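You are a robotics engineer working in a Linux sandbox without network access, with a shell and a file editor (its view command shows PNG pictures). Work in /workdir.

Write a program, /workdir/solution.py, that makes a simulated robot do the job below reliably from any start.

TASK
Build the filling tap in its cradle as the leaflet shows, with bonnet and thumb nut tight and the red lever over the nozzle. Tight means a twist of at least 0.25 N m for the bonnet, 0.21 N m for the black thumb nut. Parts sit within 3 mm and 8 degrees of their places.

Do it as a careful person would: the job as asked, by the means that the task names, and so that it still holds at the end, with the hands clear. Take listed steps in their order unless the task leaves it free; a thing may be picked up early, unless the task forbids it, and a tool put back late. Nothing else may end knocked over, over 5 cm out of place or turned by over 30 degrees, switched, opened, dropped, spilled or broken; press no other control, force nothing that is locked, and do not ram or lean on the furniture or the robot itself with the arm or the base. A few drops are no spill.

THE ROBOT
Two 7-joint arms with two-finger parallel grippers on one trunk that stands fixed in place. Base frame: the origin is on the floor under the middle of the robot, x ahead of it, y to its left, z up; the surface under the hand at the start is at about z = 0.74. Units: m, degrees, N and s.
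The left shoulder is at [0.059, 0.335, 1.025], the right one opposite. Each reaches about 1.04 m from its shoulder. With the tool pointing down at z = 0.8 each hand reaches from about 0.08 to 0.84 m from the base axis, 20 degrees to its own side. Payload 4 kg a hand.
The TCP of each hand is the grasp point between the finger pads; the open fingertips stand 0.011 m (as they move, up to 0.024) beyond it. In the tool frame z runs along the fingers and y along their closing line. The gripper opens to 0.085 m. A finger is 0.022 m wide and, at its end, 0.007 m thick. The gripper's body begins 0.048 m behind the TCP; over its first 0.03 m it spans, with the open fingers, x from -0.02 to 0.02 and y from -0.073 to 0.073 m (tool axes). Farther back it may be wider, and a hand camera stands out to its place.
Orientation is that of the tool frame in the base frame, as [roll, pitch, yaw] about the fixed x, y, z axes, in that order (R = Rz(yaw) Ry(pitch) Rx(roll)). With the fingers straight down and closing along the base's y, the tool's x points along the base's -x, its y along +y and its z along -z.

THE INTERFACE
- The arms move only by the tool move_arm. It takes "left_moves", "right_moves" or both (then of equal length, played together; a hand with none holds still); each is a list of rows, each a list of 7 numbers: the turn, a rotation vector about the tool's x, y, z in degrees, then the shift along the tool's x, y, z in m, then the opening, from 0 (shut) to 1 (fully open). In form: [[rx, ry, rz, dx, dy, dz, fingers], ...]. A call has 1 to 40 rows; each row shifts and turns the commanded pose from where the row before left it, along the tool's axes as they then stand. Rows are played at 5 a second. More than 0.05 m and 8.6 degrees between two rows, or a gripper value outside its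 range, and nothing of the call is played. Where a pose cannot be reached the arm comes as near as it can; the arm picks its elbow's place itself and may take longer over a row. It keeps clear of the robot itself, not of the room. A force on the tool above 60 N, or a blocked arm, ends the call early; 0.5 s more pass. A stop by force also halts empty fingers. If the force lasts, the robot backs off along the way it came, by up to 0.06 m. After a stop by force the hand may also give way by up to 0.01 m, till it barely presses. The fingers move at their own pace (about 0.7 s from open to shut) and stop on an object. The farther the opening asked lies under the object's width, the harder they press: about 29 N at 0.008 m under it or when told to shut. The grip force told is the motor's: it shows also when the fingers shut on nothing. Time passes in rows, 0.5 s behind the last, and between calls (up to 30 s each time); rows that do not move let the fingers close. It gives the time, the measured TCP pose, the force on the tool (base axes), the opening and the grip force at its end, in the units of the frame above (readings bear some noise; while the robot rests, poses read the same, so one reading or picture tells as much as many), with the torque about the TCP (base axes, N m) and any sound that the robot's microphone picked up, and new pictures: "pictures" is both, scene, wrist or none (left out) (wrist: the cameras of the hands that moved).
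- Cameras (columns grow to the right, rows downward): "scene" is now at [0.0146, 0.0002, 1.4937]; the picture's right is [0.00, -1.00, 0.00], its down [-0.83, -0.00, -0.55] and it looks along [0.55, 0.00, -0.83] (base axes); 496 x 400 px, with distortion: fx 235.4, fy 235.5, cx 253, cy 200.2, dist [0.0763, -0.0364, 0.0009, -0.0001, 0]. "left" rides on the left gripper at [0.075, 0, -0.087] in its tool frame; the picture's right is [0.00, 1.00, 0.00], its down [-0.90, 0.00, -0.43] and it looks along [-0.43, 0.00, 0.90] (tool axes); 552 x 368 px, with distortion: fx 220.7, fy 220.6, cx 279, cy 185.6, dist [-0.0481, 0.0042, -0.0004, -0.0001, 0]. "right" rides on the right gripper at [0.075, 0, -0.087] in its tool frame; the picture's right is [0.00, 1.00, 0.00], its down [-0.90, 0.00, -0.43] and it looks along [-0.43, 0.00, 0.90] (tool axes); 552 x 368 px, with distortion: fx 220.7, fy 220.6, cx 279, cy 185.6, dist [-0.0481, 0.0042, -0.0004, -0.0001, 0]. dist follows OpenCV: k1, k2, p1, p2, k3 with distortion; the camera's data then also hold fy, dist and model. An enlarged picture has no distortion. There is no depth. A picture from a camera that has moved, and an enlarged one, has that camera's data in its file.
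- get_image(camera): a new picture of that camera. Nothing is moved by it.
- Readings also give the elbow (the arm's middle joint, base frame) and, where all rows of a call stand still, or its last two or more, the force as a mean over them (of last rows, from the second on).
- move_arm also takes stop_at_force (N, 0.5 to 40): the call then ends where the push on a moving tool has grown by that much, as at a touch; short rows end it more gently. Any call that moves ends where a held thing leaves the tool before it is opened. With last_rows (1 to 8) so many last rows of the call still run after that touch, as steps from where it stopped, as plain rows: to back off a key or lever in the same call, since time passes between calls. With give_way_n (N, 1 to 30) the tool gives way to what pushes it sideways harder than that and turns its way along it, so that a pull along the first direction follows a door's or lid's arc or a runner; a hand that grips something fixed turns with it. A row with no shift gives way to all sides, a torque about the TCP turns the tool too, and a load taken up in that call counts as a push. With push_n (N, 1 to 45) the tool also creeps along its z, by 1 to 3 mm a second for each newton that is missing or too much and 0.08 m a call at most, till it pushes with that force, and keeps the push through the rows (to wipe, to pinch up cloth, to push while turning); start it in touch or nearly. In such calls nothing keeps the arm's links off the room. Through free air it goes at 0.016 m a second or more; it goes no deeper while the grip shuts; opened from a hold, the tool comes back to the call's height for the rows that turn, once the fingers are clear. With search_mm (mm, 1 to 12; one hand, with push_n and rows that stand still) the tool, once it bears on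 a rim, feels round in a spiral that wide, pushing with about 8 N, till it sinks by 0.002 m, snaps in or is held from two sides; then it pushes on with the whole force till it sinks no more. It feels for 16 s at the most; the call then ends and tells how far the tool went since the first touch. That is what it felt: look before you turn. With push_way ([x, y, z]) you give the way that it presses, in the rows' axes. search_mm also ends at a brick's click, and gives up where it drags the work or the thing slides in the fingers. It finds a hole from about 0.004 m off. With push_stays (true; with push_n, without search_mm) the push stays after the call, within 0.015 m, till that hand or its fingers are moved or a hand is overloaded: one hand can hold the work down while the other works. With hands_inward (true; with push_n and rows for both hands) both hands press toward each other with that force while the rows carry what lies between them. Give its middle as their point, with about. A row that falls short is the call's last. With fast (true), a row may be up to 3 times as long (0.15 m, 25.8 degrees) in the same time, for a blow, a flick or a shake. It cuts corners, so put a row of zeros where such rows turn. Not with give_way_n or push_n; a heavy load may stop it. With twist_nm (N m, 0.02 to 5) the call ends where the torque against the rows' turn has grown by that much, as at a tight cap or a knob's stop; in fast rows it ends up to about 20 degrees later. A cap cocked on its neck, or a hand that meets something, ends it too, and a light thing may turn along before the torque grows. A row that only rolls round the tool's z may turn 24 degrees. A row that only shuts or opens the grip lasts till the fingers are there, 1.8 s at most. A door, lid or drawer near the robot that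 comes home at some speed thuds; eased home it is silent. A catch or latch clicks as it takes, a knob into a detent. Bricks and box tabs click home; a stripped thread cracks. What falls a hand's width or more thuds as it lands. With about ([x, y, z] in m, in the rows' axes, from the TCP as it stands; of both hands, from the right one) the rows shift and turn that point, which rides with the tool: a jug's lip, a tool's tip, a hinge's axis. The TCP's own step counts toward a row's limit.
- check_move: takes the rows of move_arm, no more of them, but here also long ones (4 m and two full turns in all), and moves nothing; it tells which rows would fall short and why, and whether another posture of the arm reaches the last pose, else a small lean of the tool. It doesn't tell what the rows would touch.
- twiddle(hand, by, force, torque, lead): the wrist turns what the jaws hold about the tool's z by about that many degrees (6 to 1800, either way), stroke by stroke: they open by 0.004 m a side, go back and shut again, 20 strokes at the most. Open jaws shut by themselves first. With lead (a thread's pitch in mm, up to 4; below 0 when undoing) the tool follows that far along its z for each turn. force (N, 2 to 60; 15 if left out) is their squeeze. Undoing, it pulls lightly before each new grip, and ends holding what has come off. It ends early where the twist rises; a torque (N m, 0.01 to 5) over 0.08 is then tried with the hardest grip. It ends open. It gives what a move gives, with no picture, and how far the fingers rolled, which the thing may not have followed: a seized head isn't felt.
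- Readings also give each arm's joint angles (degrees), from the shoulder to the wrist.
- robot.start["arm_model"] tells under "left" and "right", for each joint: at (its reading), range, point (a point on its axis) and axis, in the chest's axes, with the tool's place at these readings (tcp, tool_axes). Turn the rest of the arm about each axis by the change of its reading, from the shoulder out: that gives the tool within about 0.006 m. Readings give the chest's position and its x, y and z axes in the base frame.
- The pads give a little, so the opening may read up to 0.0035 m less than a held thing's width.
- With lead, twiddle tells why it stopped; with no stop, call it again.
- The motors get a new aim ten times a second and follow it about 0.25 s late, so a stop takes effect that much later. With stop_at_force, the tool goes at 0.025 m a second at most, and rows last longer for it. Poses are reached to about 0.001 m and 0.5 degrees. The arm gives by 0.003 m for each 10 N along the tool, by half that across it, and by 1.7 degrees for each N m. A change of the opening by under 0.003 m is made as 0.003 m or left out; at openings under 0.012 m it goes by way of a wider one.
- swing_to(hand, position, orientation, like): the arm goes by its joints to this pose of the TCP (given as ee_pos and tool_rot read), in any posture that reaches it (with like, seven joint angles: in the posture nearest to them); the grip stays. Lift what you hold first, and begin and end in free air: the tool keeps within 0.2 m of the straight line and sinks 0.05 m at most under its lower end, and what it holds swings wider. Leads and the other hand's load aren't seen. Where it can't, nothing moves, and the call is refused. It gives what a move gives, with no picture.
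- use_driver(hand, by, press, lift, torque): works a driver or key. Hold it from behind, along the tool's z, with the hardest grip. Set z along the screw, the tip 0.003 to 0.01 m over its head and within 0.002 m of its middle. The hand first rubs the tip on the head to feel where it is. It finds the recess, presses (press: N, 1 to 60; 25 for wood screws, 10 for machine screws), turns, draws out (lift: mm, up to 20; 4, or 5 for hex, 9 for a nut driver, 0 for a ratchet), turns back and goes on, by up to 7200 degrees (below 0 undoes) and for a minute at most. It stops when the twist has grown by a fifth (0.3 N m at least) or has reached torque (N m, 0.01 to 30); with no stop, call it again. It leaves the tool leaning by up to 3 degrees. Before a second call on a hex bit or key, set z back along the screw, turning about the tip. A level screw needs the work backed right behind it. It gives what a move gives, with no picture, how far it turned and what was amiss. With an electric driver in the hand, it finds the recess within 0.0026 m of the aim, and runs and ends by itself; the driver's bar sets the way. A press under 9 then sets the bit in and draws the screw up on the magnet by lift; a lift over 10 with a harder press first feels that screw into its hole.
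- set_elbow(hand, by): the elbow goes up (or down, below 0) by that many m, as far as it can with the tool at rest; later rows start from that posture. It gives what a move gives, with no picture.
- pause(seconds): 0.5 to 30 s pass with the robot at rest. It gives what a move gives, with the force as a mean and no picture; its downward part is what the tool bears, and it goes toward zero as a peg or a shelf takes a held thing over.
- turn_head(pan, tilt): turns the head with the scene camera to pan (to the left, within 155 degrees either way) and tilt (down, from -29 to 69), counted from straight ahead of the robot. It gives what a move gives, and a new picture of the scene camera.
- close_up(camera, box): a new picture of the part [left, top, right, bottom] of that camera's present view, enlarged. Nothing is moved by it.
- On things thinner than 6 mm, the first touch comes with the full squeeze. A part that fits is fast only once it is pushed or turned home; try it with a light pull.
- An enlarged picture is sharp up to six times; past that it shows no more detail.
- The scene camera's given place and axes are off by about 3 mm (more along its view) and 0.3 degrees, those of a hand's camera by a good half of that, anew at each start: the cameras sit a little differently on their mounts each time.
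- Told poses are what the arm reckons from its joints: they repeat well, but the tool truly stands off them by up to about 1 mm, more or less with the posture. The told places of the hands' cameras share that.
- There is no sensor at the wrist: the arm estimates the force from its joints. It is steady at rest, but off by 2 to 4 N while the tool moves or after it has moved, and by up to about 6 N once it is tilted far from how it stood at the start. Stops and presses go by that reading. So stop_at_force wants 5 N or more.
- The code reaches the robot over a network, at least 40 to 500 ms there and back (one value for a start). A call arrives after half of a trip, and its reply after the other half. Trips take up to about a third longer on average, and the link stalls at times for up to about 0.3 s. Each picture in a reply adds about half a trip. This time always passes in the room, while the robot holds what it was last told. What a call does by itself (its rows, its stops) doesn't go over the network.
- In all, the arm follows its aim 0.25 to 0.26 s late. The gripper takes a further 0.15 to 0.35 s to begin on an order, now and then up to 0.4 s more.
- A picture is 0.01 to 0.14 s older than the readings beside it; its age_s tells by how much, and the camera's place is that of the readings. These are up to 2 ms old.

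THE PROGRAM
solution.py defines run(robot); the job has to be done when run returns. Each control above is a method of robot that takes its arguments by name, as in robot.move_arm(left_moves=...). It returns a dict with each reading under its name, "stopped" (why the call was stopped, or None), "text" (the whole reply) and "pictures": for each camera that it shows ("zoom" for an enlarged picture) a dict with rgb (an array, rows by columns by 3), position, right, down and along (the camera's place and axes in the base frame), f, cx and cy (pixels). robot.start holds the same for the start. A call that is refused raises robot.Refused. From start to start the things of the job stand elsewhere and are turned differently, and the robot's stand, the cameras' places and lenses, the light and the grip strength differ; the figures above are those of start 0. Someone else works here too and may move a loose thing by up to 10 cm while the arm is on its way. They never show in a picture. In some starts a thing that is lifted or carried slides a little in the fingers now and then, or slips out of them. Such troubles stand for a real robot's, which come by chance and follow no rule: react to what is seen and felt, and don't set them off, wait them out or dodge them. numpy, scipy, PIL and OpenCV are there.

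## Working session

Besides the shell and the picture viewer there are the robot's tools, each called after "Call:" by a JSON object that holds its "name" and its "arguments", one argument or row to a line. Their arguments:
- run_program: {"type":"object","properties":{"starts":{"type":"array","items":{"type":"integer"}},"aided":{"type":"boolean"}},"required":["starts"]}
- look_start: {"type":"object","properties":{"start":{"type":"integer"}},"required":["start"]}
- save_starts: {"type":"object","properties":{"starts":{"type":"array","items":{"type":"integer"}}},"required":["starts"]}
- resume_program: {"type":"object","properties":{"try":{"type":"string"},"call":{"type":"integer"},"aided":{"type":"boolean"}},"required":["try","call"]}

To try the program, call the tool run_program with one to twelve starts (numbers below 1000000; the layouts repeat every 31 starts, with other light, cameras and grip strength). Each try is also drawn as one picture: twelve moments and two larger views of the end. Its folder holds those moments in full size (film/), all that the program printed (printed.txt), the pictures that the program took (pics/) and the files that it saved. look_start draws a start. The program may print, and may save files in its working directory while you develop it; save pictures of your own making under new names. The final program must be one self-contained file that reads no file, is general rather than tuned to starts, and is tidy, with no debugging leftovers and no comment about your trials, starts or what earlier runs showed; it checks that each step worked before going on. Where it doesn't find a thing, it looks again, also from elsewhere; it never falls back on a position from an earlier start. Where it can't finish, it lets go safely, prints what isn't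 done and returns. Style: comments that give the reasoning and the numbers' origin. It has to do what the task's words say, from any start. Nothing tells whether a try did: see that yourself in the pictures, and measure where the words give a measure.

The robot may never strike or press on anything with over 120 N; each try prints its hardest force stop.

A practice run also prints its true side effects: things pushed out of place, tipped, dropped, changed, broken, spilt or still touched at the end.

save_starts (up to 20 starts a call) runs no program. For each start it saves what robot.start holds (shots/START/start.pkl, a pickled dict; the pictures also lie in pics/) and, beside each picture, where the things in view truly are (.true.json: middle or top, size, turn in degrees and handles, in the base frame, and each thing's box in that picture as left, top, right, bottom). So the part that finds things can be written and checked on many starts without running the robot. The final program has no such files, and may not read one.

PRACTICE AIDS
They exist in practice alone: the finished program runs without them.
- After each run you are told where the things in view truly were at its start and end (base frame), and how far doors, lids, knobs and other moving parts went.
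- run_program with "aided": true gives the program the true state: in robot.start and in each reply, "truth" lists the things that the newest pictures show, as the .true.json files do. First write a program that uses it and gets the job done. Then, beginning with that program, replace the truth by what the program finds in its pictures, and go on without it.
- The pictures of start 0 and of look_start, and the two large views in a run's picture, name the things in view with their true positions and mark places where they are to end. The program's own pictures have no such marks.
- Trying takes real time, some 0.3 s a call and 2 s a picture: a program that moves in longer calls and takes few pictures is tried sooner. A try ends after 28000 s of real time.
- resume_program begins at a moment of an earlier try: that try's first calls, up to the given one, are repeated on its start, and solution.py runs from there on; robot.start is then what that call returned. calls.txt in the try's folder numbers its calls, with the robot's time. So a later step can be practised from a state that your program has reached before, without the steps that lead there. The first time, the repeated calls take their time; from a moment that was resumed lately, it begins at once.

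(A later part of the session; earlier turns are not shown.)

```bash
cd /workdir; cat src/5_job.py
```

```text
# ---------------------------------------------------------------------------- the job

TABLE_GUESS = 740.      # as told; each hand feels for the true height
SAFE = 123.             # whatever travels stays this far above the board: 6 mm over the unscrewed nut
SPARE_GAP = 8.          # the fingers come down 4 mm clear of a part on each side
TRIES = 8               # for each part
HAND = hand_points(0)


def best(found):
    """Of entries that end with a score, the one with the highest."""
    return max(found, key=lambda entry: entry[-1])


def find_bore(views, where):
    """The stem looks the same after a quarter turn but for its ball, so that alone decides."""
    return max(where @ pose(yaw=[0, 90]), key=lambda turn: fit(views, BALL, turn, (1.5, 1.5, 3, 0, 0, 0))[1])


@dataclass
class Place:
    """Where a part is to be let go."""
    frame: np.ndarray       # the pose of what takes it
    goals: np.ndarray       # the part's poses in that frame; any of them will do
    rise: float             # how far over the goal its way in begins
    solids: list            # what the hand has to keep clear of there
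    landmark: Shape = None  # what shows the frame in a picture


class Job:
    def __init__(self, robot):
        self.robot = robot
        self.arms = [Arm(robot, side) for side in ("right", "left")]
        self.active = None      # the arm that is out over the board; the other one is parked
        self.parts = make_parts()
        self.seats, self.stem, self.bonnet, self.lever = self.parts[:2], self.parts[2], self.parts[4], self.parts[7]
        self.site = None
        self.casting = None     # it has a degree and a millimetre or two of play in its cradle
        self.lens = None        # the scene camera's data, as the head stands
        self.scene_error = np.zeros(3)

    # The room as it is known

    def on_site(self, x, y, z=0.):
        return (self.site @ [x, y, z, 1])[:3]

    def loose(self):
        return [part for part in self.parts if not part.built and all(part is not arm.load for arm in self.arms)]

    @staticmethod
    def bodies(parts, but=None):
        return [bounded(placed(part.shape.solid, part.where), part.where[:2, 3], part.shape.radius)
                for part in parts if part.where is not None and part is not but]

    def round_tap(self, but=None):
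        """The solids that stand round the tap, which a hand at work on it has to miss."""
        return [placed(solid, self.site) for solid in FIXTURES] + self.bodies(self.loose(), but)

    def solids(self, but=None):
        return [placed(solid, self.site) for solid in FIXTURES + [BOWL]] + self.bodies(self.parts, but)

    def floor(self, points, part):
        """The height in the site's frame of what a part would rest on at these points."""
        flat = carry(inv(self.site), points)[:, :2]
        low, high = np.transpose(BOARD)
        on_board = ((low - 5 < flat) & (flat < high + 5)).all(1)      # it may overhang, and be seen 5 mm off
        return np.where(norm(flat - part.rack, axis=1) < 15, RACK, np.where(on_board, 0., TABLE))

    def clearance(self, hand, cloud, solids):
        """How near a hand comes to things when it is lowered straight into this pose. Only the
        fingers' ends may touch the ground."""
        points = carry(hand, cloud)
        over_ground = placed(ground, self.site)(points[cloud[:, 2] < 0]).min()
        points = np.vstack([points + [0, 0, rise] for rise in range(0, 100, 12)])
        low = points[:, 2] < self.site[2, 3] + SAFE
        low[:len(cloud)] = True
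        return min(over_ground, union(solids)(points[low]).min())

    def plan(self, stages, gap, arms=None):
        """Chooses among ways to do something. Each stage gives the hand's poses, as a table with a
        cell for each way, and the solids to keep clear of. Gives the arm and its pose at each stage."""
        cloud = hand_points(gap)
        tables = np.broadcast_arrays(*[poses for poses, _ in stages])
        ways = []
        for arm in arms or self.arms:
            costs = sum(arm.strain(poses) for poses, _ in stages) + 4 * (arm is not self.active)
            ways += [(costs[cell], arm, cell) for cell in zip(*np.nonzero(np.isfinite(costs)))]
        known, least, choice = {}, np.inf, None
        for cost, arm, cell in sorted(ways, key=lambda way: way[0]):
            for table, (_, solids) in zip(tables, stages):
                if solids and cost < least:
                    key = table[cell].tobytes()
                    if key not in known:
                        known[key] = self.clearance(table[cell], cloud, solids)
                    # Under 2 mm is within the errors of sight and arm; over 10 mm is ample.
                    cost += np.inf if known[key] < 2 else 1.5 * max(10 - known[key], 0)
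            if cost < least:
                least, choice = cost, (arm, [table[cell].copy() for table in tables])
        if choice is None:
            raise Blocked("no hand can get at it")
        return choice

    # Getting about

    def height(self, arm, at):
        """How high over the board the lowest point of the hand and its load is in this pose."""
        points = np.vstack([HAND, arm.load.points(arm.held)]) if arm.load else HAND
        return carry(at, points)[:, 2].min() - self.site[2, 3]

    def overhead(self, arm, at):
        return raised(at, max(SAFE - self.height(arm, at), 0))

    def go_over(self, arm, goal, gap=None):
        """Straight up to the safe height, then across to above the goal. The fingers only take up a
        new gap once they are clear."""
        if self.height(arm, arm.aim) < SAFE - 3:
            arm.travel(arm.line(arm.aim, self.overhead(arm, arm.aim), step=15))
        if gap is not None:
            arm.opening = gap
        path = arm.line(arm.aim, self.overhead(arm, goal))
        arm.travel([arm.within_reach(self.overhead(arm, at)) for at in path])

    def hover(self, arm, point, roll, gap=None):
        """Takes the empty hand over a point, with its camera turned this far from outward."""
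        self.go_over(arm, pose(*point, arm.outward(point) + roll) @ DOWN @ pose(x=-15), gap)

    @staticmethod
    def parked(arm):
        """High and to the side: out of the other arm's way and of the head's view of the board."""
        side = np.sign(arm.shoulder[1])
        return pose(340, side * 420, 1030, side * 15) @ DOWN

    def use(self, arm):
        """Makes this arm the one that works; with None, both are parked."""
        if self.active not in (None, arm):
            self.go_over(self.active, self.parked(self.active))
        self.active = arm
        return arm

    def nearest(self, point):
        return min(self.arms, key=lambda arm: norm(point - arm.shoulder))

    # Finding things

    def scene(self, point, radius):
        picture = close_up(self.robot, "scene", self.lens, camera_pose(self.lens), point, radius)
        return View(picture, self.scene_error)

    def find_board(self):
        """The green board gives the site but for a half turn, which the casting on it settles."""
        size, middle = np.ptp(BOARD, axis=1), np.mean(BOARD, axis=1)
        level = TABLE_GUESS - TABLE
        for pan, tilt in (0, 48), (25, 48), (-25, 48), (0, 30), (0, 65), (55, 48), (-55, 48):
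            self.lens = self.robot.turn_head(pan=pan, tilt=tilt)["pictures"]["scene"]
            view = View(self.lens)
            mask = cv2.morphologyEx(view.mask("green").astype(np.uint8), cv2.MORPH_OPEN, np.ones((3, 3)))
            for outline in cv2.findContours(mask, cv2.RETR_EXTERNAL, cv2.CHAIN_APPROX_NONE)[0]:
                points = view.on_level(outline[:, 0], level)[:, :2].astype(np.float32)
                centre, sides, yaw = cv2.minAreaRect(points)
                if abs(np.sort(sides)[::-1] / size - 1).max() > .2:
                    continue
                whole, inner = self.scene([*centre, level], 250), self.scene([*centre, level], 100)
                rough = pose(*centre, level, yaw + 90 * (sides[0] < sides[1])) @ pose(*-middle)
                board, _ = fit([whole], BOARD_EDGE, rough, (20, 20, 0, 4, 0, 0))
                casting, score = best(fit([inner], CASTING, site, (6, 6, 0, 0, 0, 0))
                                      for site in (board, board @ pose(*2 * middle, yaw=180)))
                if score > SEEN:
                    self.site = casting
                    return
        raise Trouble("the board with the casting is not to be seen")

    def calibrate(self, arm):
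        """Finds the casting as this arm reckons, and how its camera really sits. The camera's error
        turns with the hand while the casting stays put, so looks from three sides part the two.
        A touch on the rim then parts the camera's error along its view from the board's height.
        The head's camera and the second arm are set right by the first arm."""
        self.use(arm)
        looks = []
        for roll in 100, 0, -100, 50, -50:
            if len(looks) < 3:
                self.hover(arm, self.on_site(0, 0, RIM), roll, 60)
                view = arm.look(carry(self.site, CASTING.points), 10)
                where, score = fit([view], CASTING, self.site, (11, 11, 10, 2.5, 0, 0))
                if score > SEEN:
                    looks.append((where, arm.pose))
        if len(looks) < 3:
            raise Trouble(f"the {arm.side} hand's camera does not show the casting")
        yaw = yaw_of(sum(where for where, _ in looks))

        def solve(level):
            factors = np.vstack([np.c_[np.eye(3, 2), -hand[:3, :3]] for _, hand in looks])
            seen = np.concatenate([where[:3, 3] - [0, 0, level] for where, _ in looks])
            result = np.linalg.lstsq(factors, seen, rcond=None)[0]
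            return pose(*result[:2], level, yaw), result[2:]

        casting, _ = solve(self.site[2, 3])
        # Open fingers would fold under the touch, so they are shut. The rim's radius is 33 mm.
        _, (touch,) = self.plan([(casting @ grips((-33, 0, RIM), 0, (90, 270)), self.round_tap())], 0, [arm])
        self.go_over(arm, touch, 0)
        rise = arm.feel(raised(touch, -20)) - 20
        if abs(rise) > 17:
            raise Trouble("the casting's rim is not to be felt where it was seen")
        casting, arm.camera_error = solve(casting[2, 3] + rise)
        if self.casting is None:
            self.scene_error = casting[:3, 3] - self.site[:3, 3]
            self.site, self.casting = pose(*self.scene_error) @ self.site, casting
        else:
            arm.error = self.casting[:3, 3] - casting[:3, 3]
            arm.aim = pose(*arm.error) @ arm.aim

    def sightings(self, view, part, stance):
        """The places where a picture seems to show a part in this stance, with their scores."""
        middles = [tube(7, -np.inf, np.inf, at=other.where[:2, 3]) for other in self.parts if other.where is not None]
        taken = union(self.bodies(self.parts) + middles + [placed(solid, self.site) for solid in (BOWL, leaflet)])

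        def allowed(points, rest):
            floor = rest[2, 3] - stance.rest[2, 3] - self.site[2, 3]
            result = abs(self.floor(points, part) - floor) < 1
            result[result] = taken(points[result] + [0, 0, 2]) > 5
            return result

        rests = np.vstack([self.site @ pose(z=floor) @ stance.headings(part.shape) for floor in (TABLE, 0, RACK)])
        tried = []
        for guess in scan(view, part.shape, rests, allowed):
            if len(tried) < 8 and sum(norm(guess[:3, 3] - other) < 8 for other in tried) < 3:
                tried.append(guess[:3, 3])
                where, score = fit([view], part.shape, guess, (3, 3, 0, stance.play, 0, 0))
                if view.shown(part.shape, where) > .5 and view.coloured(part.shape, where) > .4:
                    score -= .15 * sum(was is stance and norm(at - where[:3, 3]) < 15 for was, at in part.doubts)
                    yield where, stance, score
                    if score > .6:      # nothing else scores as high
                        return

    def search(self, views, needed=()):
        """Looks through pictures for the parts that are lost. The bright and big ones go first, so
        that a hole or a shadow in them is not taken for a small grey one. Much clutter looks like a
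        fallen part, so that stance is only tried for one that is needed and nowhere stands upright."""
        own_screens = [view.screens for view in views]
        lost = [part for part in self.loose() if part.where is None]
        for part in sorted(lost, key=lambda part: (part.shape.colour in ("steel", "black"), -part.shape.radius)):
            for stance in part.upright, part in needed and part.fallen:
                if stance and part.where is None:
                    for view, screens in zip(views, own_screens):
                        view.screens = screens + self.solids()
                        part.hint = best([part.hint, *self.sightings(view, part, stance)])
                    if part.hint[-1] > FOUND:
                        part.where, part.stance, _ = part.hint

    def look_round(self, point, needed):
        arm = self.use(self.nearest(point))
        self.hover(arm, np.r_[point[:2], self.site[2, 3] + 190], 0, 85)
        self.search([arm.look(point, 130)], needed)

    def survey(self, needed):
        """Finds lost parts: where they were last, then with the head's camera on the board and round
        it, then with a hand's camera all over, first behind the casting, where the head cannot see.
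        Failing that, the likeliest place has to do till a close look tells."""
        def lost():
            return [part for part in needed if part.where is None]

        for part in lost():
            if part.last is not None:
                self.look_round(part.last, needed)
        for places, radius in ([(-170, -10), (15, -10), (200, -10)], 150), \
                ([(-350, -60), (-120, -240), (160, -240), (380, -60)], 170):
            if lost():
                self.use(None)
                self.search([self.scene(self.on_site(*place), radius) for place in places], needed)
        for place in ((0, 80), (-170, 30), (190, 30), (0, -100), (-300, -80), (330, -80), (-130, -230), (160, -230),
                      (-300, 80), (330, 80)):
            if lost():
                self.look_round(self.on_site(*place), needed)
        for part in lost():
            part.where, part.stance, _ = part.hint

    def two_looks(self, arm, part, points, rolls, gap=None):
        """Pictures of a part from two sides, which also tell its height."""
        views = []
        for roll in rolls:
            self.hover(arm, points.mean(0), np.clip(roll, -130, 130), gap)
            views.append(arm.look(points, 14, self.solids(but=part)))
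        return views

    def inspect(self, part, arm, roll):
        """Takes a close look at a part, and makes sure of its neighbours too: someone may have moved
        things since they were seen."""
        play = part.stance.play
< truncated lines 290-361 >
...    except Blocked:     # a close look may yet tell otherwise
            arm, roll = self.use(self.nearest(part.where[:3, 3])), 0
        self.inspect(part, arm, roll)
        place = place_for(part)
        arm, take = self.plan_carry(part, place)
        try:
            self.reach_down(arm, take, part.stance.width + SPARE_GAP)
            self.grasp(arm, part.stance.width)
        except Trouble:
            part.doubt()
            raise
        # The closing pads centre the part and square it up; along them it stays where it lay.
        arm.load, arm.held = part, inv(take) @ part.where
        arm.held[[0, 2], 3] = (inv(arm.pose) @ part.where)[[0, 2], 3]
        part.lose()
        return arm, place

    def reach_down(self, arm, goal, gap):
        self.go_over(arm, goal, gap)
        if arm.feel(goal) > 4:      # the fingers may meet the ground up to 2.5 mm early
            raise Trouble("the fingers met something on their way down")

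    @staticmethod
    def grasp(arm, width):
        arm.set_fingers(0)
        if not width - GIVE < arm.gap < width + 2:
            found = arm.gap
            arm.set_fingers(max(found, width) + SPARE_GAP)
            raise Trouble(f"the fingers closed to {found:.0f} mm, not to {width:.0f} mm")

    def check_hold(self, arm):
        """Measures how the part sits in the fingers: it may have slid or swung between the pads."""
        part = arm.load
        guess = arm.pose @ arm.held
        view = arm.look(part.points(guess), 10)
        view.screens = view.screens[:1]     # the part does not hide itself
        where, score = refit([view], part.shape, guess, (2.5, 1.2, 1, 0, 0, 0), (7, 1.5, 7, 2, 15, 2), .7,
                             arm.pose @ pose(z=fingertip(part.stance.width) - 4))
        if score < CLUTTER:
            raise Trouble("it cannot be made out in the fingers")
        arm.held = inv(arm.pose) @ (find_bore([view], where) if part.stance is self.stem.upright else where)

    def approach(self, arm, place):
        """The hand's poses with its load just over the way in, and at the goal."""
        hands = place.frame @ place.goals @ inv(arm.held)
        return self.plan([(raised(hands, place.rise), []), (hands, place.solids)], arm.gap + 5, [arm])[1]

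    def sight(self, arm, landmark, frame, play):
        """The frame, set right by a look at a landmark in it."""
        view = arm.look(carry(frame, landmark.points), 5, self.bodies(self.parts, but=self.stem))
        where, score = fit([view], landmark, frame, (3, 3, 0, play, 0, 0))
        return where if score > SEEN else frame

    def bring(self, arm, place):
        """Takes the load to just over its way in, and gives the hand's pose at the goal. The load
        and its place are measured from one pose of the hand, so that the errors of arm and camera cancel."""
        hand = self.overhead(arm, self.approach(arm, place)[0])
        if place.landmark:
            marks = carry(place.frame, place.landmark.points)

            def shown(at):
                rays = View.rays(marks, (at @ arm.mount)[:3, 3])
                return min((union(arm.screens(at))(rays) > 0).all(1).mean(), .75)

            # The hand stands aside till three quarters of the landmark show past its load.
            asides = carry(pose(yaw=yaw_of(hand)), np.array([(-25, 0, 0), (-45, 0, 0), (-15, 32, 0), (-60, 0, 0)]))
            hand = max((arm.within_reach(pose(*aside) @ hand) for aside in asides), key=shown)
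        self.go_over(arm, hand)
        self.check_hold(arm)
        if place.landmark:
            place.frame = self.sight(arm, place.landmark, place.frame, 1.5)
        if place.landmark is CASTING:
            self.casting = place.frame
            if self.bonnet.built:       # the lever's weight draws the stem 1.5 mm aside, all that a hole can catch
                place.frame = self.sight(arm, STEM_END, place.frame, 0)
        above, down = self.approach(arm, place)
        self.go_over(arm, above)
        arm.feel(above)
        return down

    def insert(self, arm, place):
        """Lowers the held part into the tap. Where it catches, a steady push with a wiggle slides
        it over a chamfer; where that fails, the hand feels round for the hole. It may yet slide in the
        fingers on its way, so a firm stop a little short of the goal counts, and more so on later tries."""
        for short in 4.5, 6, 8:
            down = self.bring(arm, place)
            if arm.feel(down) < 1.2:
                return
            wiggle = [[*turn * arm.pose[2, :3], 0, 0, 0] for turn in (0, 0, 0, 2, 2, -2, -2, -2, -2, 2, 2, 0)]
            for rows, options in (wiggle, {}), (wiggle, {}), ([STILL] * 3, {"search_mm": 3}):
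                arm.push(rows, 10, **options)
                arm.ease(10)
                drift = arm.pose[:2, 3] - down[:2, 3]
                if norm(drift) > 4.5:       # it has slid off beside the way in
                    break
                if arm.feel(pose(*drift) @ down) < short:
                    return
        raise Trouble("it does not go in")

    def set_aside(self, part):
        """Stands a part up where there is room round it."""
        arm, place = self.fetch(part, self.place_aside)
        down = self.bring(arm, place)
        arm.feel(raised(down, -3))      # far enough for it to touch down, whatever the errors
        arm.release(12)
        part.where, part.stance = raised(down @ arm.held, -part.stance.drop), part.upright

    def make_room(self, part):
        """Sets a part aside or, if it is hemmed in, the nearest of its neighbours that can be taken."""
        others = [other for other in self.loose() if other is not part and other.where is not None]
        others.sort(key=lambda other: norm(other.points(other.where) - part.where[:3, 3], axis=1).min())
        for other in [part] + others[:3]:
            racked = other in self.seats and other.stance is other.upright
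            if other.where is not None and not racked:
                try:
                    return self.set_aside(other)
                except Blocked:
                    self.recover()
        raise Blocked("no hand can get at it")

    def over_bowl(self, point):
        """What was lost there may well be in the tap; a look at that will tell."""
        return point is not None and bool(norm(point[:2] - self.casting[:2, 3]) < 20)

    def take_for_tap(self, part):
        for _ in range(4):
            self.survey([part])
            if part.where is None:
                part.built = self.over_bowl(part.last)
                raise Trouble("it is not to be seen")
            if part.stance is part.upright:
                with suppress(Blocked):
                    return self.fetch(part, self.place_in_tap)
            self.make_room(part)
        raise Blocked("no hand can get at it")

    def put_in(self, part):
        arm, place = self.take_for_tap(part)
        self.insert(arm, place)
        arm.release(5)      # no more, to leave the gasket's inner finger clear of the stem
        part.built = True

    def put_down(self, arm):
        """Lowers the load onto a free spot just as it hangs, to be taken afresh."""
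        hangs = arm.pose @ arm.held
        hands = (self.site @ self.free_spots(arm.load, hangs[:3, 3])
                 @ inv(pose(*hangs[:3, 3], yaw_of(hangs))) @ arm.pose)
        hand = hands[arm.strain(raised(hands, 60)).argmin()]
        self.go_over(arm, hand)
        arm.feel(raised(hand, -self.height(arm, hand) - 3))
        arm.release(12)

    def recover(self):
        """Frees the hand after a trouble."""
        arm = self.active
        if arm and arm.load:
            part = arm.load
            if not arm.has_lost_load():
                with suppress(Trouble):
                    self.put_down(arm)
            part.last, arm.load = (arm.pose @ arm.held)[:3, 3], None
            part.built = self.over_bowl(part.last)
        if arm and arm.opening == 0:
            arm.set_fingers(arm.gap + SPARE_GAP)

    # Work on the tap

    def look_at_tap(self, part):
        """The pose of a part in the tap, in the casting's frame."""
        arm, home = self.active, self.casting @ part.home
        now = arm.roll(arm.pose)
        if part in self.seats:      # it shows best from across the bowl
            across = wrap(bearing(self.casting[:3, 3] - home[:3, 3]) - arm.outward(home[:3, 3]))
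            rolls = sorted((across - 45, across + 45), key=lambda roll: abs(roll - now))
        else:
            rolls = now - np.copysign([0, 100], now)
        views = self.two_looks(arm, part, part.points(home), rolls, 60)
        turn = 30 if part.lead and part.upright.period else part.upright.play      # a hexagon may stand any way
        part.where, score = refit(views, part.shape, home, (2, 2, 1, turn, 2, 2), (5, 5, 12, turn, 12, 12), 1.5)
        coloured = np.mean([view.coloured(part.shape, part.where) for view in views])
        if score < part.sure or coloured < .2 or part.where[2, 3] < home[2, 3] - 4:
            part.built = False
            part.lose()
            raise Trouble("it is not in the tap")
        return inv(self.casting) @ part.where

    def press(self, part, level, high_side):
        """Presses a part with the fingertips, one of them on its high side. True if it goes down to the level."""
        spins = high_side + grid((90, 270), (-25, 0, 25)).sum(1) if part.straddle else (90, 270)
        # A seat is pressed a little inward of its middle, to miss the ledge beside its slot.
        hands = self.casting @ grips((.75 * part.home[0, 3], 0, level + part.top), part.straddle, spins)
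        arm, (hand,) = self.plan([(hands, self.round_tap())], part.straddle, [self.active])
        self.go_over(arm, hand, part.straddle)
        arm.feel(hand)
        arm.push([STILL] * 8, 14)
        down = arm.pose[2, 3] < hand[2, 3] + 1
        arm.move(raised(arm.pose, 30), step=10)     # leaving it may pass for a loss and stop this: no matter
        return down

    def settle(self, part):
        """Makes sure that a part which was let go lies down and level, or on its thread's start."""
        level = part.home[2, 3] + (part.drop if part.lead else 0)
        felt_down = 0
        for _ in range(4):
            sits = self.look_at_tap(part)
            if sits[2, 3] < level + 2 and tilt_of(sits) < part.lean or felt_down == 2:
                return
            felt_down += self.press(part, level, bearing(-sits[:3, 2]))
        raise Trouble("it does not go down")

    def screw(self, part):
        """Turns a part clockwise till it is tight: by half turns till a rising twist ends one, and then
        by short steps, since the hand backs off after such a stop. The torque reading has an offset of
        its own, so the twist is taken as the torque that goes when the fingers open."""
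        arm, width = self.active, part.upright.width
        # Under 68 mm, the joints of the open fingers would sweep the stop pin.
        tips = np.r_[part.where[:2, 3], self.casting[2, 3] + max(part.home[2, 3] + part.top - 9.5, 68)]
        outward, heading = arm.outward(tips), yaw_of(part.where) + 30
        short_steps = 0
        for stroke in range(int(2 * part.drop / part.lead) + 20):
            roll = 120 - (120 + outward - heading) % 60      # as far back as the wrist likes, on two flats
            start = arm.within_reach(grips(tips, width, [outward + roll], [0])[0])
            if stroke:
                arm.move(start)
            else:
                self.reach_down(arm, start, width + 12)
            self.grasp(arm, width)
            if short_steps:
                short_steps -= 1
                arm.play(rolling(part.pace, 2.5) + [STILL])
            else:
                arm.push(rolling(180, part.pace), 6, twist_nm=.33)      # a lower limit is within the noise
                short_steps = 3 if arm.stopped else 0
                arm.ease(6)
            loaded, heading = arm.twist, yaw_of(arm.pose)
            arm.set_fingers(width + 12)
            if loaded - arm.twist > part.tight + .1:      # the difference is good to about 0.05 N m
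                break
        else:
            raise Trouble("it turns on and on without getting tight")
        if self.look_at_tap(part)[2, 3] > part.home[2, 3] + 2.5:
            raise Trouble("it is stiff before it is down")

    def line_up(self, hands, width):
        """Turns the stem by closing the fingers on its square, or on the lever, in one of these poses."""
        arm, (hand,) = self.plan([(self.casting @ hands, self.round_tap())], width + 16)
        self.reach_down(self.use(arm), hand, width + 16)
        self.grasp(arm, width)
        arm.set_fingers(width + 16)

    def fit_part(self, part):
        if not part.built:
            if part is self.lever:      # the bonnet may have turned the stem a little
                aims = self.stem.home @ pose(yaw=yaw_of(part.home)) @ self.stem.ways
                self.line_up(aims[:, None] @ self.stem.upright.grips, self.stem.upright.width)
            self.put_in(part)
        if part.lead:       # turning needs an upright hand, so the arm with the shorter way does it
            self.use(self.nearest(self.casting[:3, 3]))
        self.settle(part)
        if part.lead:
            self.screw(part)

    def set_lever(self):
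        """Tightening the nut drives the lever against its stop and the stem 7 degrees past that, by
        the play of its square. Turning both back by 3 degrees keeps each well within 8 of its place."""
        self.line_up(pose(z=self.lever.home[2, 3], yaw=1.4) @ grips((80, 0, 1.5), 16.2, (0, 180)), 16.2)
        if abs(yaw_of(self.look_at_tap(self.lever))) > 5:
            raise Trouble("it is not over the nozzle")

    def persist(self, name, step, *arguments):
        """Tries a step till it works."""
        for _ in range(TRIES):
            try:
                return step(*arguments)
            except (Trouble, self.robot.Refused) as trouble:
                print(f"The {name}: {trouble}.")
                self.recover()
        raise Trouble(f"the {name} is not as it should be")

    def work(self):
        for arm in self.arms:
            arm.swing(self.parked(arm))
        self.find_board()
        for arm in self.arms:
            self.persist(f"{arm.side} hand's sighting of the casting", self.calibrate, arm)
        self.persist("search for the parts", self.survey, self.parts)
        for part in self.parts:
            self.persist(part.name, self.fit_part, part)
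        self.persist(self.lever.name, self.set_lever)


def run(robot):
    job = Job(robot)
    try:
        job.work()
        print("The tap is built.")
    except (Trouble, robot.Refused) as trouble:
        missing = ", ".join(part.name for part in job.parts if not part.built) or "none"
        print(f"The tap is not finished: {trouble}. Parts that are not in it: {missing}.")
    with suppress(Trouble, robot.Refused):
        job.recover()
        job.use(None)
```

```bash
cd /workdir; sed -n 286,365p src/5_job.py
```

```text
    def inspect(self, part, arm, roll):
        """Takes a close look at a part, and makes sure of its neighbours too: someone may have moved
        things since they were seen."""
        play = part.stance.play
        views = self.two_looks(arm, part, part.points(part.where), (roll - np.copysign(75, roll), roll),
                               part.stance.width + SPARE_GAP)
        # From afar the standing stem looks much alike from all sides, so every heading gets a try.
        standing_stem = part.stance is self.stem.upright
        guesses = part.where @ pose(yaw=np.arange(0, 90, 22.5) if standing_stem else [0])
        where, _ = best(fit(views, part.shape, guess, (8, 8, 0, play, 0, 0)) for guess in guesses)
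        where, score = refit(views, part.shape, where, (1, 1, 0, play / 2, 0, 0), (4, 4, 10, play / 2, 12, 12), 2.5)
        if score < SEEN:
            part.doubt()
            raise Trouble("it is not where it was seen before")
        part.where = find_bore(views, where) if standing_stem else where

        wide = arm.look(where[:3, 3], 120)
        for other in self.loose():
            if other is not part and other.where is not None:
                wide.screens = arm.screens(arm.pose) + self.solids(but=other)
                if wide.shown(other.shape, other.where) > .7:
                    other.where, score = fit([wide], other.shape, other.where, (7, 7, 0, other.stance.play, 0, 0))
                    if score < CLUTTER:
                        other.lose()
        wide.screens = arm.screens(arm.pose)
        self.search([wide])

    # Places

    def place_in_tap(self, part):
        goals = raised(part.home, part.drop) @ part.ways
        mouth = STEM_TOP if self.stem.built else RIM
        rise = max(mouth + part.foot + 4 - goals[0, 2, 3], 0)
        return Place(self.casting, goals, rise, self.round_tap(but=part), CASTING)

    def free_spots(self, part, near):
        """Poses in the site's frame where a part can stand on the board, the best first: 45 mm from
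        everything else will do, and then the nearer the better."""
        x, y, yaw = grid(span(-235, 265, 20), span(-130, 110, 20), np.arange(0, 360, 15)).T
        spots = pose(x, y, 0, yaw) @ part.upright.rest
        points = carry(spots, part.shape.points[::len(part.shape.points) // 16])
        room = union(self.solids(but=part) + [placed(RESTS, self.site)])(carry(self.site, points)).min(1)
        low, high = np.transpose(BOARD)
        inside = ((low + 10 < points[..., :2]) & (points[..., :2] < high - 10)).all((1, 2))
        merit = np.minimum(room, 45) - .05 * norm((self.site @ spots)[:, :3, 3] - near, axis=1)
        return spots[inside][np.argsort(-merit[inside])[:96]]

    def place_aside(self, part):
        """A place where a part can wait upright; a seat needs an empty rack for that."""
        drop, solids = part.stance.drop, self.solids(but=part)
        if part not in self.seats:
            return Place(self.site, raised(self.free_spots(part, part.where[:3, 3]), drop), 20, solids)
        others = union(self.bodies(self.parts, but=part) + [placed(BOWL, self.site)])
        rack = max((self.site @ pose(*slot) for slot in SLOTS), key=lambda rack: others(raised(rack, 5)[None, :3, 3]))
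        return Place(rack, raised(part.upright.rest, drop) @ part.ways, 20, solids, SLOT)

    # Taking and placing

    def plan_carry(self, part, place):
        """The arm and its pose to take a part so that it can be brought to this place."""
        lifted = part.points(raised(part.where, np.arange(2., 40, 2)))
        if any(body(lifted).min() < 0 for body in self.bodies(self.loose(), but=part)):
            raise Blocked("it lies under something else")
        stance = part.stance
        takes = part.where @ stance.turns[:, None, None] @ stance.grips
        leaves = place.frame @ place.goals[:, None] @ stance.grips
        arm, (take, *_) = self.plan([(takes, self.solids(but=part)), (leaves, place.solids), (raised(takes, 25), []),
                                     (raised(leaves, place.rise), [])], stance.width + SPARE_GAP)
        return self.use(arm), take

    def fetch(self, part, place_for):
        """Picks a part up. Gives the arm, and the place for it as things stand by then."""
        try:
            arm, take = self.plan_carry(part, place_for(part))
            roll = arm.roll(take)
        except Blocked:     # a close look may yet tell otherwise
            arm, roll = self.use(self.nearest(part.where[:3, 3])), 0
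        self.inspect(part, arm, roll)
        place = place_for(part)
        arm, take = self.plan_carry(part, place)
```

```bash
cd /workdir; cat src/4_arm.py
```

```text
# ---------------------------------------------------------------------------- the arms

SPARE_REACH = 6.        # an arm stretched further than this short of straight moves badly
SPARE_ANGLE = 15.       # nearer to the end of a joint's range, the elbow swings out instead
GIVE = 3.5              # the pads give by up to this much
STILL = [0.] * 6


def rolling(angle, pace):
    """Rows that roll a hand about its fingers, clockwise as seen from the wrist."""
    count = int(abs(angle) / pace) + 1
    return [[0, 0, angle / count, 0, 0, 0]] * count + [STILL]


def hand_boxes(gap):
    """The hand as boxes (x, y and z ranges in the tool frame), the two pads first."""
    tip, inner = fingertip(gap), gap / 2
    fingers = [((-PAD, PAD), (inner, inner + 7), (tip - 38, tip)),           # pad
               ((-14, 14), (inner + 5, inner + 13), (tip - 30, tip - 9)),    # its backing
               ((-18, 18), (inner + 5, inner + 21), (tip - 40, tip - 24)),   # joint
               ((-20, 20), (inner + 1, min(inner + 42, 73)), (-48, tip - 40))]   # links
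    boxes = [(xs, (side * ys[0], side * ys[1]), zs) for xs, ys, zs in fingers for side in (1, -1)]
    return boxes + [((-20, 20), (-73, 73), (-78, -48)),       # body, as told
                    ((-56, 56), (-46, 46), (-360, -78)),      # wrist
                    ((56, 97), (-17, 17), (-112, -76))]       # camera


def hand_points(gap):
    """Points all over the outside of the hand, closer together toward the fingertips."""
    points = []
    for ranges in hand_boxes(gap):
        low, high = np.sort(ranges).T
        step = 4 if high[2] > -10 else 10 if low[2] > -200 else 15
        cloud = grid(*[span(a, b, step) for a, b in zip(low, high)])
        points.append(cloud[((cloud == low) | (cloud == high)).any(1)])
    return np.vstack(points)


class Arm:
    """One arm with its hand and camera."""

    def __init__(self, robot, side):
        self.robot, self.side = robot, side
        start = robot.start
        self.error = np.zeros(3)        # the hand's true less its told place, in the base's axes
        self.read(start)
        self.opening = self.gap
        model = start["arm_model"][side]
        joints = 1000 * np.array(model["point"])
        self.shoulder = (np.array(start["chest axes"]).T @ [*joints[0, :2], joints[1, 2]]
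                         + 1000 * np.array(start["chest position"]))
        self.upper = norm(joints[3] - joints[1])
        self.fore = norm(joints[5] - joints[3])
        self.hand = norm(1000 * np.array(model["tcp"]) - joints[5])
        self.reach = self.upper + self.fore - SPARE_REACH
        self.mirror = np.sign(model["axis"][0][2])    # the two arms count their joints oppositely
        self.lens = start["pictures"][side]
        self.mount = inv(self.pose) @ camera_pose(self.lens)
        self.camera_error = np.zeros(3)               # true less told place, in the tool's axes
        self.limits = np.array(model["range"])[:, 1] - SPARE_ANGLE
        self.load = None        # the part in the fingers
        self.held = None        # and its pose in the tool's frame

    def read(self, reply):
        def value(name):
            return np.array(reply[f"{self.side}_{name}"], float)
        roll, pitch, yaw = value("tool_rot")
        self.pose = pose(*1000 * value("ee_pos") + self.error, yaw, pitch, roll)
        self.aim = self.pose        # the pose that the next rows will start from
        self.gap = 1000 * float(value("finger_gap"))
        self.force = value("force")
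        self.twist = float(value("moment")[2])
        self.joints = value("joint angles")
        self.stopped = reply["stopped"]

    # Reach and posture

    def stretch(self, poses):
        """From the shoulder to the wrist."""
        return poses[..., :3, 3] - self.hand * poses[..., :3, 2] - self.shoulder

    def posture(self, poses):
        """The seven joint angles for these poses with the elbow straight above the arm's line."""
        line = self.stretch(poses)
        length = np.minimum(norm(line, axis=-1), self.upper + self.fore - 1)
        upper, fore = self.upper, self.fore
        lift = np.degrees(np.arctan2(line[..., 2], norm(line[..., :2], axis=-1))
                          + np.arccos((upper ** 2 + length ** 2 - fore ** 2) / (2 * upper * length)))
        bend = np.degrees(np.arccos((length ** 2 - upper ** 2 - fore ** 2) / (2 * upper * fore)))
        wrist = inv(pose(yaw=bearing(line), pitch=90 - lift + bend)) @ poses
        return np.stack([self.mirror * bearing(line), 90 - lift, 0 * lift, bend,
                         -self.mirror * bearing(wrist[..., :3, 2]), tilt_of(wrist),
                         self.mirror * bearing(wrist[..., 2, :3])], -1)

    def strain(self, poses):
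        """How awkward these poses are: leaning, a rolled wrist and a stretched arm all count."""
        length, joints = norm(self.stretch(poses), axis=-1), self.posture(poses)
        cost = (180 - tilt_of(poses)) / 3 + (joints[..., 6] / 70) ** 2 + np.maximum(length - self.reach + 30, 0) / 10
        bent = joints[..., 5] > 2 * SPARE_ANGLE     # a straight wrist has to spin round for small moves
        return np.where((length <= self.reach) & (abs(joints) < self.limits).all(-1) & bent, cost, np.inf)

    def roll(self, at):
        """How far the hand's camera is turned from outward, as the wrist's last joint has it."""
        return self.mirror * self.posture(at)[6]

    def outward(self, point):
        """The bearing of a point from the shoulder. The wrist's roll is in the middle of its
        range when the hand's camera is on that side."""
        return float(bearing(point - self.shoulder))

    def within_reach(self, goal):
        """The pose, leaned outward about the fingertips as little as needed: that brings the wrist nearer."""
        axis = unit(np.cross(goal[:3, 3] - self.shoulder, [0, 0, 1]))
        for _ in range(120):
            if norm(self.stretch(goal)) <= self.reach:
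                break
            goal = turned(goal @ pose(z=20), .5 * axis) @ pose(z=-20)
        return goal

    def line(self, start, end, step=40.):
        """Poses from start to end, a row apart. The turn is split into a heading and a lean, and
        the heading goes the way round that the wrist's range allows."""
        def split(at):
            axis = np.cross([0, 0, -1], at[:3, 2])
            lean = unit(axis) * (180 - tilt_of(at))
            roll = self.roll(at) + self.outward(at[:3, 3])
            return np.r_[at[:3, 3], roll + wrap(yaw_of(turned(at, -lean)) - roll), lean]
        first, last = split(start), split(end)
        change = last - first
        count = int(max(norm(change[:3]) / step, (abs(change[3]) + norm(change[4:])) / 8)) + 1
        return [self.within_reach(turned(pose(*values[:4]) @ DOWN, values[4:]))
                for values in np.linspace(first, last, count + 1)[1:]]

    # Moving

    def play(self, rows, **options):
        """Plays rows of turn and shift. True if nothing stopped them."""
        rows = [[*map(float, row[:3]), *(float(v) / 1000 for v in row[3:]),
                 float(np.clip(self.opening / 85, 0, 1))] for row in rows]
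        for first in range(0, len(rows), 40):
            self.read(self.robot.move_arm(**{f"{self.side}_moves": rows[first:first + 40]}, **options))
            if self.has_lost_load():
                raise Trouble("it slipped out of the fingers")
            if self.stopped:
                return False
        return True

    def follow(self, path, **options):
        """Goes through these poses. The hand comes to rest some 0.5 mm off its aim, another way
        each time, so only a third of that is made good in the next move; more would hunt."""
        rows = []
        for start, end in zip([self.aim] + path, path):
            turn, shift = difference(start, end)
            parts = int(max(norm(turn) / 8.5, norm(shift) / 49)) + 1    # the limits of a row
            for part in range(parts):
                done = Rotation.from_rotvec(turn * part / parts, degrees=True)
                rows.append([*turn / parts, *done.inv().apply(shift / parts)])
        arrived = self.play(rows + [STILL], **options)    # the still row lets the arm catch up
        turn, shift = difference(path[-1], self.pose)
        if arrived and norm(shift) < 1.6 and norm(turn) < 1:
            self.aim = path[-1] @ turned(pose(*shift / 3), turn / 3)
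        return arrived

    def travel(self, path):
        """Goes through free air."""
        if not self.follow(path):
            raise Trouble(f"the {self.side} arm {self.stopped}")

    def move(self, goal, step=40., **options):
        return self.follow(self.line(self.aim, goal, step), **options)

    def feel(self, goal, force=10.):
        """Goes gently down toward a pose, and gives the height that is left where it meets something.
        The force reading wanders, so a stop only counts when a second try gets no further."""
        for _ in range(4):
            before = self.pose[2, 3]
            arrived = self.move(goal, step=5, stop_at_force=force)
            left = self.pose[2, 3] - goal[2, 3]
            if arrived and left > 1.6:      # it bears on something, too lightly for a stop: ease off
                self.aim = goal
                self.follow([raised(goal, left)])
            if arrived or left < 1.2 or before - self.pose[2, 3] < 1.5:
                break
        return left

    def push(self, rows, force, **options):
        """Plays rows while the hand presses straight down."""
        return self.play(rows, push_n=force, push_way=(-self.pose[2, :3]).tolist(), **options)

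    def ease(self, force):
        """Ends a push. One that was not stopped leaves the arm's aim 0.75 mm per newton under the hand."""
        if not self.stopped:
            self.follow([raised(self.pose, .75 * force)])

    def set_fingers(self, gap):
        self.opening = gap
        self.follow([self.aim])

    def has_lost_load(self):
        return self.load is not None and self.gap < self.load.stance.width - GIVE

    def release(self, spare):
        """Under 12 mm the fingers would go by way of a wider gap."""
        self.set_fingers(max(self.load.stance.width + spare, 13.5))
        self.load = None

    def swing(self, goal):
        """Goes through free air by the joints, and ends with the elbow up."""
        self.read(self.robot.swing_to(
            hand=self.side, position=(goal[:3, 3] / 1000).tolist(), like=self.posture(goal).tolist(),
            orientation=Rotation.from_matrix(goal[:3, :3]).as_euler("xyz", degrees=True).tolist()))

    # Seeing

    def screens(self, at):
        """What the hand itself puts in its camera's way, in a given pose."""
        fingers = placed(union([block(*ranges) for ranges in hand_boxes(self.gap)[:8]]), at)
        return [fingers, placed(self.load.shape.solid, at @ self.held)] if self.load else [fingers]

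    def look(self, points, margin, solids=()):
        """An enlarged picture of these points; the solids may stand in the way."""
        picture = close_up(self.robot, self.side, self.lens, self.pose @ self.mount, points, margin)
        error = self.error + self.pose[:3, :3] @ self.camera_error
        return View(picture, error, self.screens(self.pose) + list(solids))
```

```bash
cd /workdir; cat src/2_seeing.py
```

```text
# ---------------------------------------------------------------------------- seeing
#
# Everything is found the same way: the edges of its known shape are drawn into the picture for
# many trial poses, and the pose whose edges lie best on the picture's edges wins. Edges hold up
# under any light, also on polished metal; colour only helps to tell the parts apart.

CLUTTER = .25       # the score that mere clutter reaches near a given place
SEEN = .33          # the score from which a fit counts
FOUND = .38         # the same for the best fit in a whole picture, where there is more clutter to choose from


def circle(radius, z, where=np.eye(4)):
    """Points of a sharp edge, each with the edge's direction."""
    angles = span(0, 2 * np.pi, min(1.5 / radius, .25))[1:]
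    out = np.c_[np.cos(angles), np.sin(angles), 0 * angles]
    return np.c_[carry(where, radius * out + [0, 0, z]), np.cross([0, 0, 1], out) @ where[:3, :3].T]


def stroke(*corners, step=1.5):
    """The same for straight edges from corner to corner."""
    pieces = []
    for start, end in zip(np.array(corners[:-1], float), np.array(corners[1:], float)):
        points = start + span(0, 1, step / norm(end - start))[1:-1, None] * (end - start)
        pieces.append(np.c_[points, np.tile(unit(end - start), (len(points), 1))])
    return np.vstack(pieces)


def rectangle(xs, ys, z, step=1.5):
    return stroke(*[(xs[i], ys[j], z) for i, j in ((0, 0), (1, 0), (1, 1), (0, 1), (0, 0))], step=step)


def barrel(radius, bottom, top):
    """Points of a round face, each with its normal. Those seen at a graze form its outline."""
    angles, heights = grid(np.radians(np.arange(0, 360, 5)), span(bottom, top, 2)).T
    out = np.c_[np.cos(angles), np.sin(angles), 0 * angles]
    return np.c_[radius * out + np.outer(heights, [0, 0, 1]), out]


def sphere(radius, count=1500):
    heights, angles = np.linspace(-1, 1, count), np.arange(count) * np.pi * (3 - np.sqrt(5))
    out = np.c_[np.sqrt(1 - heights[:, None] ** 2) * np.c_[np.cos(angles), np.sin(angles)], heights]
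    return np.c_[radius * out, out]


class Shape:
    """What a thing looks like: sharp edges, round faces, its body, and spots of its colour."""

    def __init__(self, edges, faces=(), solids=(), colour=None, spots=()):
        self.edges = np.vstack(edges)
        self.faces = np.vstack([np.empty((0, 6)), *faces])
        self.solid = union(solids)
        self.colour = colour
        self.spots = np.vstack([np.empty((0, 3)), *[spot[:, :3] for spot in spots]])
        self.points = np.vstack([self.edges, self.faces[::5]])[:, :3]
        self.radius = norm(self.points, axis=1).max()


# Ranges of hue (degrees), saturation and brightness, wide enough for a colour cast and for glare.
COLOURS = {"green": ((85, 185), (.2, 1), (.05, 1)),
           "blue": ((195, 240), (.45, 1), (.12, 1)),
           "yellow": ((36, 72), (.45, 1), (.15, 1)),
           "brown": ((8, 40), (.45, 1), (.12, 1)),
           "red": ((-25, 20), (.3, 1), (.15, 1)),
           "black": ((0, 360), (0, .4), (0, .5)),
           "steel": ((0, 360), (0, .4), (.12, 1))}


def camera_pose(picture):
    """A picture's camera as a pose: x to the right, y down and z along the view."""
    result = np.eye(4)
    axes = np.array([picture["right"], picture["down"], picture["along"]]).T
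    result[:3, :3] = Rotation.from_matrix(axes).as_matrix()
    result[:3, 3] = 1000 * np.array(picture["position"])
    return result


def close_up(robot, name, lens, camera, points, margin):
    """Enlarges the part of a camera's view that holds these points, and a margin in mm round them.
    Enlarged pictures have no distortion."""
    local = carry(inv(camera), np.reshape(points, (-1, 3)))
    pixels = lens["f"] * local[:, :2] / local[:, 2:] + [lens["cx"], lens["cy"]]
    size = np.array(lens["rgb"].shape[1::-1])
    needed = np.ptp(pixels, axis=0) + 2 * margin * lens["f"] / local[:, 2].mean()
    half = size / 2 * np.clip((needed / size).max(), 1 / 6, 1)      # sharp up to 6 times
    middle = np.clip((pixels.min(0) + pixels.max(0)) / 2, half, size - half)
    box = np.rint(np.r_[middle - half, middle + half]).astype(int).tolist()
    return robot.close_up(camera=name, box=box)["pictures"]["zoom"]


class View:
    """An enlarged picture with its camera, and the solids that may stand in front of things."""

    def __init__(self, picture, error=0., screens=()):
        camera = camera_pose(picture)
        self.axes, self.eye = camera[:3, :3], camera[:3, 3] + error
        self.f, self.middle = picture["f"], np.array([picture["cx"], picture["cy"]])
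        self.rgb = picture["rgb"].astype(np.float32)
        self.size = np.array(self.rgb.shape[1::-1])
        self.screens = list(screens)
        self.maps = {}

    def pixels(self, points):
        local = (points - self.eye) @ self.axes
        return local[..., :2] / local[..., 2:] * self.f + self.middle

    def on_level(self, pixels, z):
        """The points at height z that these pixels show."""
        rays = np.c_[(pixels - self.middle) / self.f, np.ones(len(pixels))] @ self.axes.T
        return self.eye + rays * ((z - self.eye[2]) / rays[:, 2])[:, None]

    def pixel_size(self, point):
        return (point - self.eye) @ self.axes[:, 2] / self.f

    def mask(self, colour):
        if colour not in self.maps:
            hue, saturation, value = cv2.split(cv2.cvtColor(
                cv2.GaussianBlur(self.rgb, (0, 0), 1) / 255, cv2.COLOR_RGB2HSV))
            hues, saturations, values = COLOURS[colour]
            inside = (((hue - hues[0]) % 360 <= hues[1] - hues[0])
                      & (saturations[0] <= saturation) & (saturation <= saturations[1])
                      & (values[0] <= value) & (value <= values[1]))
            if colour != "green":
                inside &= self.mask("green") == 0
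            self.maps[colour] = inside.astype(np.float32)
        return self.maps[colour]

    def edge_map(self, blur):
        """Each pixel's edge as a vector at twice its angle, so that light-to-dark and
        dark-to-light count alike. Its length is near 1 on any edge that stands out of the grain."""
        if blur not in self.maps:
            image = cv2.GaussianBlur(np.log(self.rgb + 20), (0, 0), blur)
            field = ((cv2.Sobel(image, -1, 1, 0) + 1j * cv2.Sobel(image, -1, 0, 1)) ** 2).sum(-1)
            strength = np.sqrt(abs(field)).astype(np.float32)
            nearby = cv2.dilate(strength, np.ones((2 * int(1.5 * blur + 1) + 1,) * 2))
            field /= strength * (nearby + 2.5 * np.median(strength)) + 1e-9
            self.maps[blur] = np.dstack([field.real, field.imag]).astype(np.float32)
        return self.maps[blur]

    @staticmethod
    def sample(image, pixels):
        """The image's values at a table of pixels, 0 outside it."""
        pixels = pixels.astype(np.float32)
        return np.hstack([cv2.remap(image, pixels[:, first:first + 30000], None, cv2.INTER_LINEAR)
                          for first in range(0, pixels.shape[1], 30000)])

    @staticmethod
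    def rays(points, eye):
        """Points along the lines of sight: on their first 100 mm, and where a hand's fingers may be."""
        way = unit(eye - points)[:, None]
        left = np.minimum(np.arange(50., 150, 4)[:, None], norm(eye - points, axis=1)[:, None, None] - .5)
        return np.hstack([points[:, None] + way * np.r_[.5, 1:12, 12:100:2.5][:, None], eye - way * left])

    def unscreened(self, points):
        rays = self.rays(points, self.eye)
        return np.all([(screen(rays) > 0).all(1) for screen in self.screens] + [np.full(len(rays), True)], 0)

    def own_outline(self, shape, where):
        """The edges that the shape would show in this pose with nothing else in the way."""
        eye = carry(inv(where), self.eye[None])
        points, normals = shape.faces[:, :3], shape.faces[:, 3:]
        toward = unit(eye - points)
        grazing = abs((toward * normals).sum(1)) < .044     # half the 5 degrees between a barrel's points
        edges = np.vstack([shape.edges, np.c_[points, unit(np.cross(normals, toward))][grazing]])
        return edges[(shape.solid(self.rays(edges[:, :3], eye)) > -.15).all(1)]

    def outline(self, shape, where):
        edges = self.own_outline(shape, where)
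        return edges[self.unscreened(carry(where, edges[:, :3]))]

    def shown(self, shape, where):
        """The share of the shape's outline that lies in the picture with nothing in front of it."""
        pixels = self.pixels(carry(where, self.outline(shape, where)[:, :3]))
        return ((0 < pixels) & (pixels < self.size)).all(1).sum() / max(len(self.own_outline(shape, where)), 1)

    def agreement(self, edges, poses, blur):
        """For each pose and edge point: 1 on a like edge of the picture, about 0 elsewhere."""
        at = self.pixels(carry(poses, edges[:, :3]))
        x, y = np.moveaxis(unit(self.pixels(carry(poses, edges[:, :3] + edges[:, 3:])) - at), -1, 0)
        found = self.sample(self.edge_map(blur), at)
        return found[..., 0] * (y * y - x * x) - found[..., 1] * 2 * x * y

    def coloured(self, shape, where):
        """The share of the shape's unscreened spots that have its colour."""
        spots = carry(where, shape.spots)
        spots = spots[self.unscreened(spots)]
        return float(self.sample(self.mask(shape.colour), self.pixels(spots)[None]).mean()) if len(spots) else 0.


def fit(views, shape, guess, spread, frame=None):
    """The best pose near a guess, and its score from 0 to 1. The spread gives how far x, y, z,
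    yaw, pitch and roll may differ, in a frame that stands upright in the guess unless it is given.

    A wide draw on blurred edges picks the right hill; differential evolution then climbs it on
    ever sharper ones."""
    rng = np.random.default_rng(0)
    spread = np.array(spread, float)
    frame = pose(*guess[:3, 3]) if frame is None else frame
    rest = inv(frame) @ guess
    crowd = rng.uniform(-1, 1, (min(12 * 5 ** np.count_nonzero(spread), 3000), 6))
    crowd[0] = 0
    best, counts = guess, []
    for smear in (.6, .25, 0):    # mm
        seen = [(view, view.outline(shape, best),
                 round(max(smear / view.pixel_size(best[:3, 3]), 1.) * 2) / 2) for view in views]
        seen = [entry for entry in seen if len(entry[1]) > 10]
        if not seen:
            return guess, 0.
        counts.append(sum(len(edges) for _, edges, _ in seen))

        def rate(trials):
            poses = frame @ pose(*(trials * spread).T) @ rest
            return np.hstack([view.agreement(edges, poses, blur) for view, edges, blur in seen]).mean(1)

        scores = rate(crowd)
        order = np.argsort(-scores)[:40]
        crowd, scores = crowd[order], scores[order]
        for _ in range(20):
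            leaders = np.argsort(-scores)[rng.integers(6, size=len(crowd))]
            one, other = rng.integers(len(crowd), size=(2, len(crowd)))
            trials = np.clip(crowd + .6 * (crowd[leaders] - crowd) + .7 * (crowd[one] - crowd[other]), -1, 1)
            new = rate(trials)
            crowd[new > scores], scores[new > scores] = trials[new > scores], new[new > scores]
        winner = crowd[scores.argmax()]
        best = frame @ pose(*winner * spread) @ rest
        crowd = np.clip(winner + rng.normal(size=(200, 6)) * rng.uniform(0, .15, (200, 1)), -1, 1)
        crowd[0] = winner
    # A pose that hides behind something must not win on the few edges that are left of it.
    return best, float(scores.max()) * min(1.5 * counts[-1] / counts[0], 1)


def refit(views, shape, guess, likely, possible, slack, frame=None):
    """A fit within the likely spread, unless one within the possible spread is clearly better and
    lies over slack mm from it. The narrow fit is the more exact, as pictures say little about depth."""
    near, near_score = fit(views, shape, guess, likely, frame)
    far, far_score = fit(views, shape, guess, possible, frame)
    apart = placed(shape.solid, near)(carry(far, shape.points)).max()
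    return far if far_score > near_score + .06 and apart > slack else near, max(near_score, far_score)


def scan(view, shape, rests, allowed):
    """The likeliest places of a shape anywhere in a picture, best first. The rests are the ways
    it may lie, as poses at their heights; allowed tells at which points."""
    found = []
    for rest in rests:
        height = rest[2, 3]
        size = view.pixel_size(view.on_level(view.size[None] / 2, height)[0])
        blur = float(np.clip(round(2.4 / size) / 2, 1.5, 8))     # about 1.2 mm
        pixels = grid(*[np.arange(0, side, 1.5 * blur) for side in view.size])
        points = view.on_level(pixels, height)
        keep = np.flatnonzero(allowed(points, rest))
        spots = shape.spots[::len(shape.spots) // 8] @ rest[:3, :3].T
        for spot in spots[:2], spots:      # two spots weed out most places
            if len(keep):
                colour = view.sample(view.mask(shape.colour), view.pixels(points[keep] + spot[:, None]))
                keep = keep[colour.mean(0) > .4]
        tiles = (3 * pixels[keep] // view.size) @ [1, 3]     # the outline differs over the picture
        for tile in np.unique(tiles):
            poses = np.tile(rest, ((tiles == tile).sum(), 1, 1))
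            poses[:, :3, 3] = points[keep[tiles == tile]]
            edges = view.own_outline(shape, poses.mean(0))
            for count, best in (24, 100), (len(edges), 1):
                scores = view.agreement(edges[np.linspace(0, len(edges) - 1, count).astype(int)], poses, blur).mean(1)
                poses = poses[np.argsort(-scores)[:best]]
            found.append((scores.max(), poses[0]))
    return [where for score, where in sorted(found, key=lambda entry: -entry[0]) if score > .2]
```

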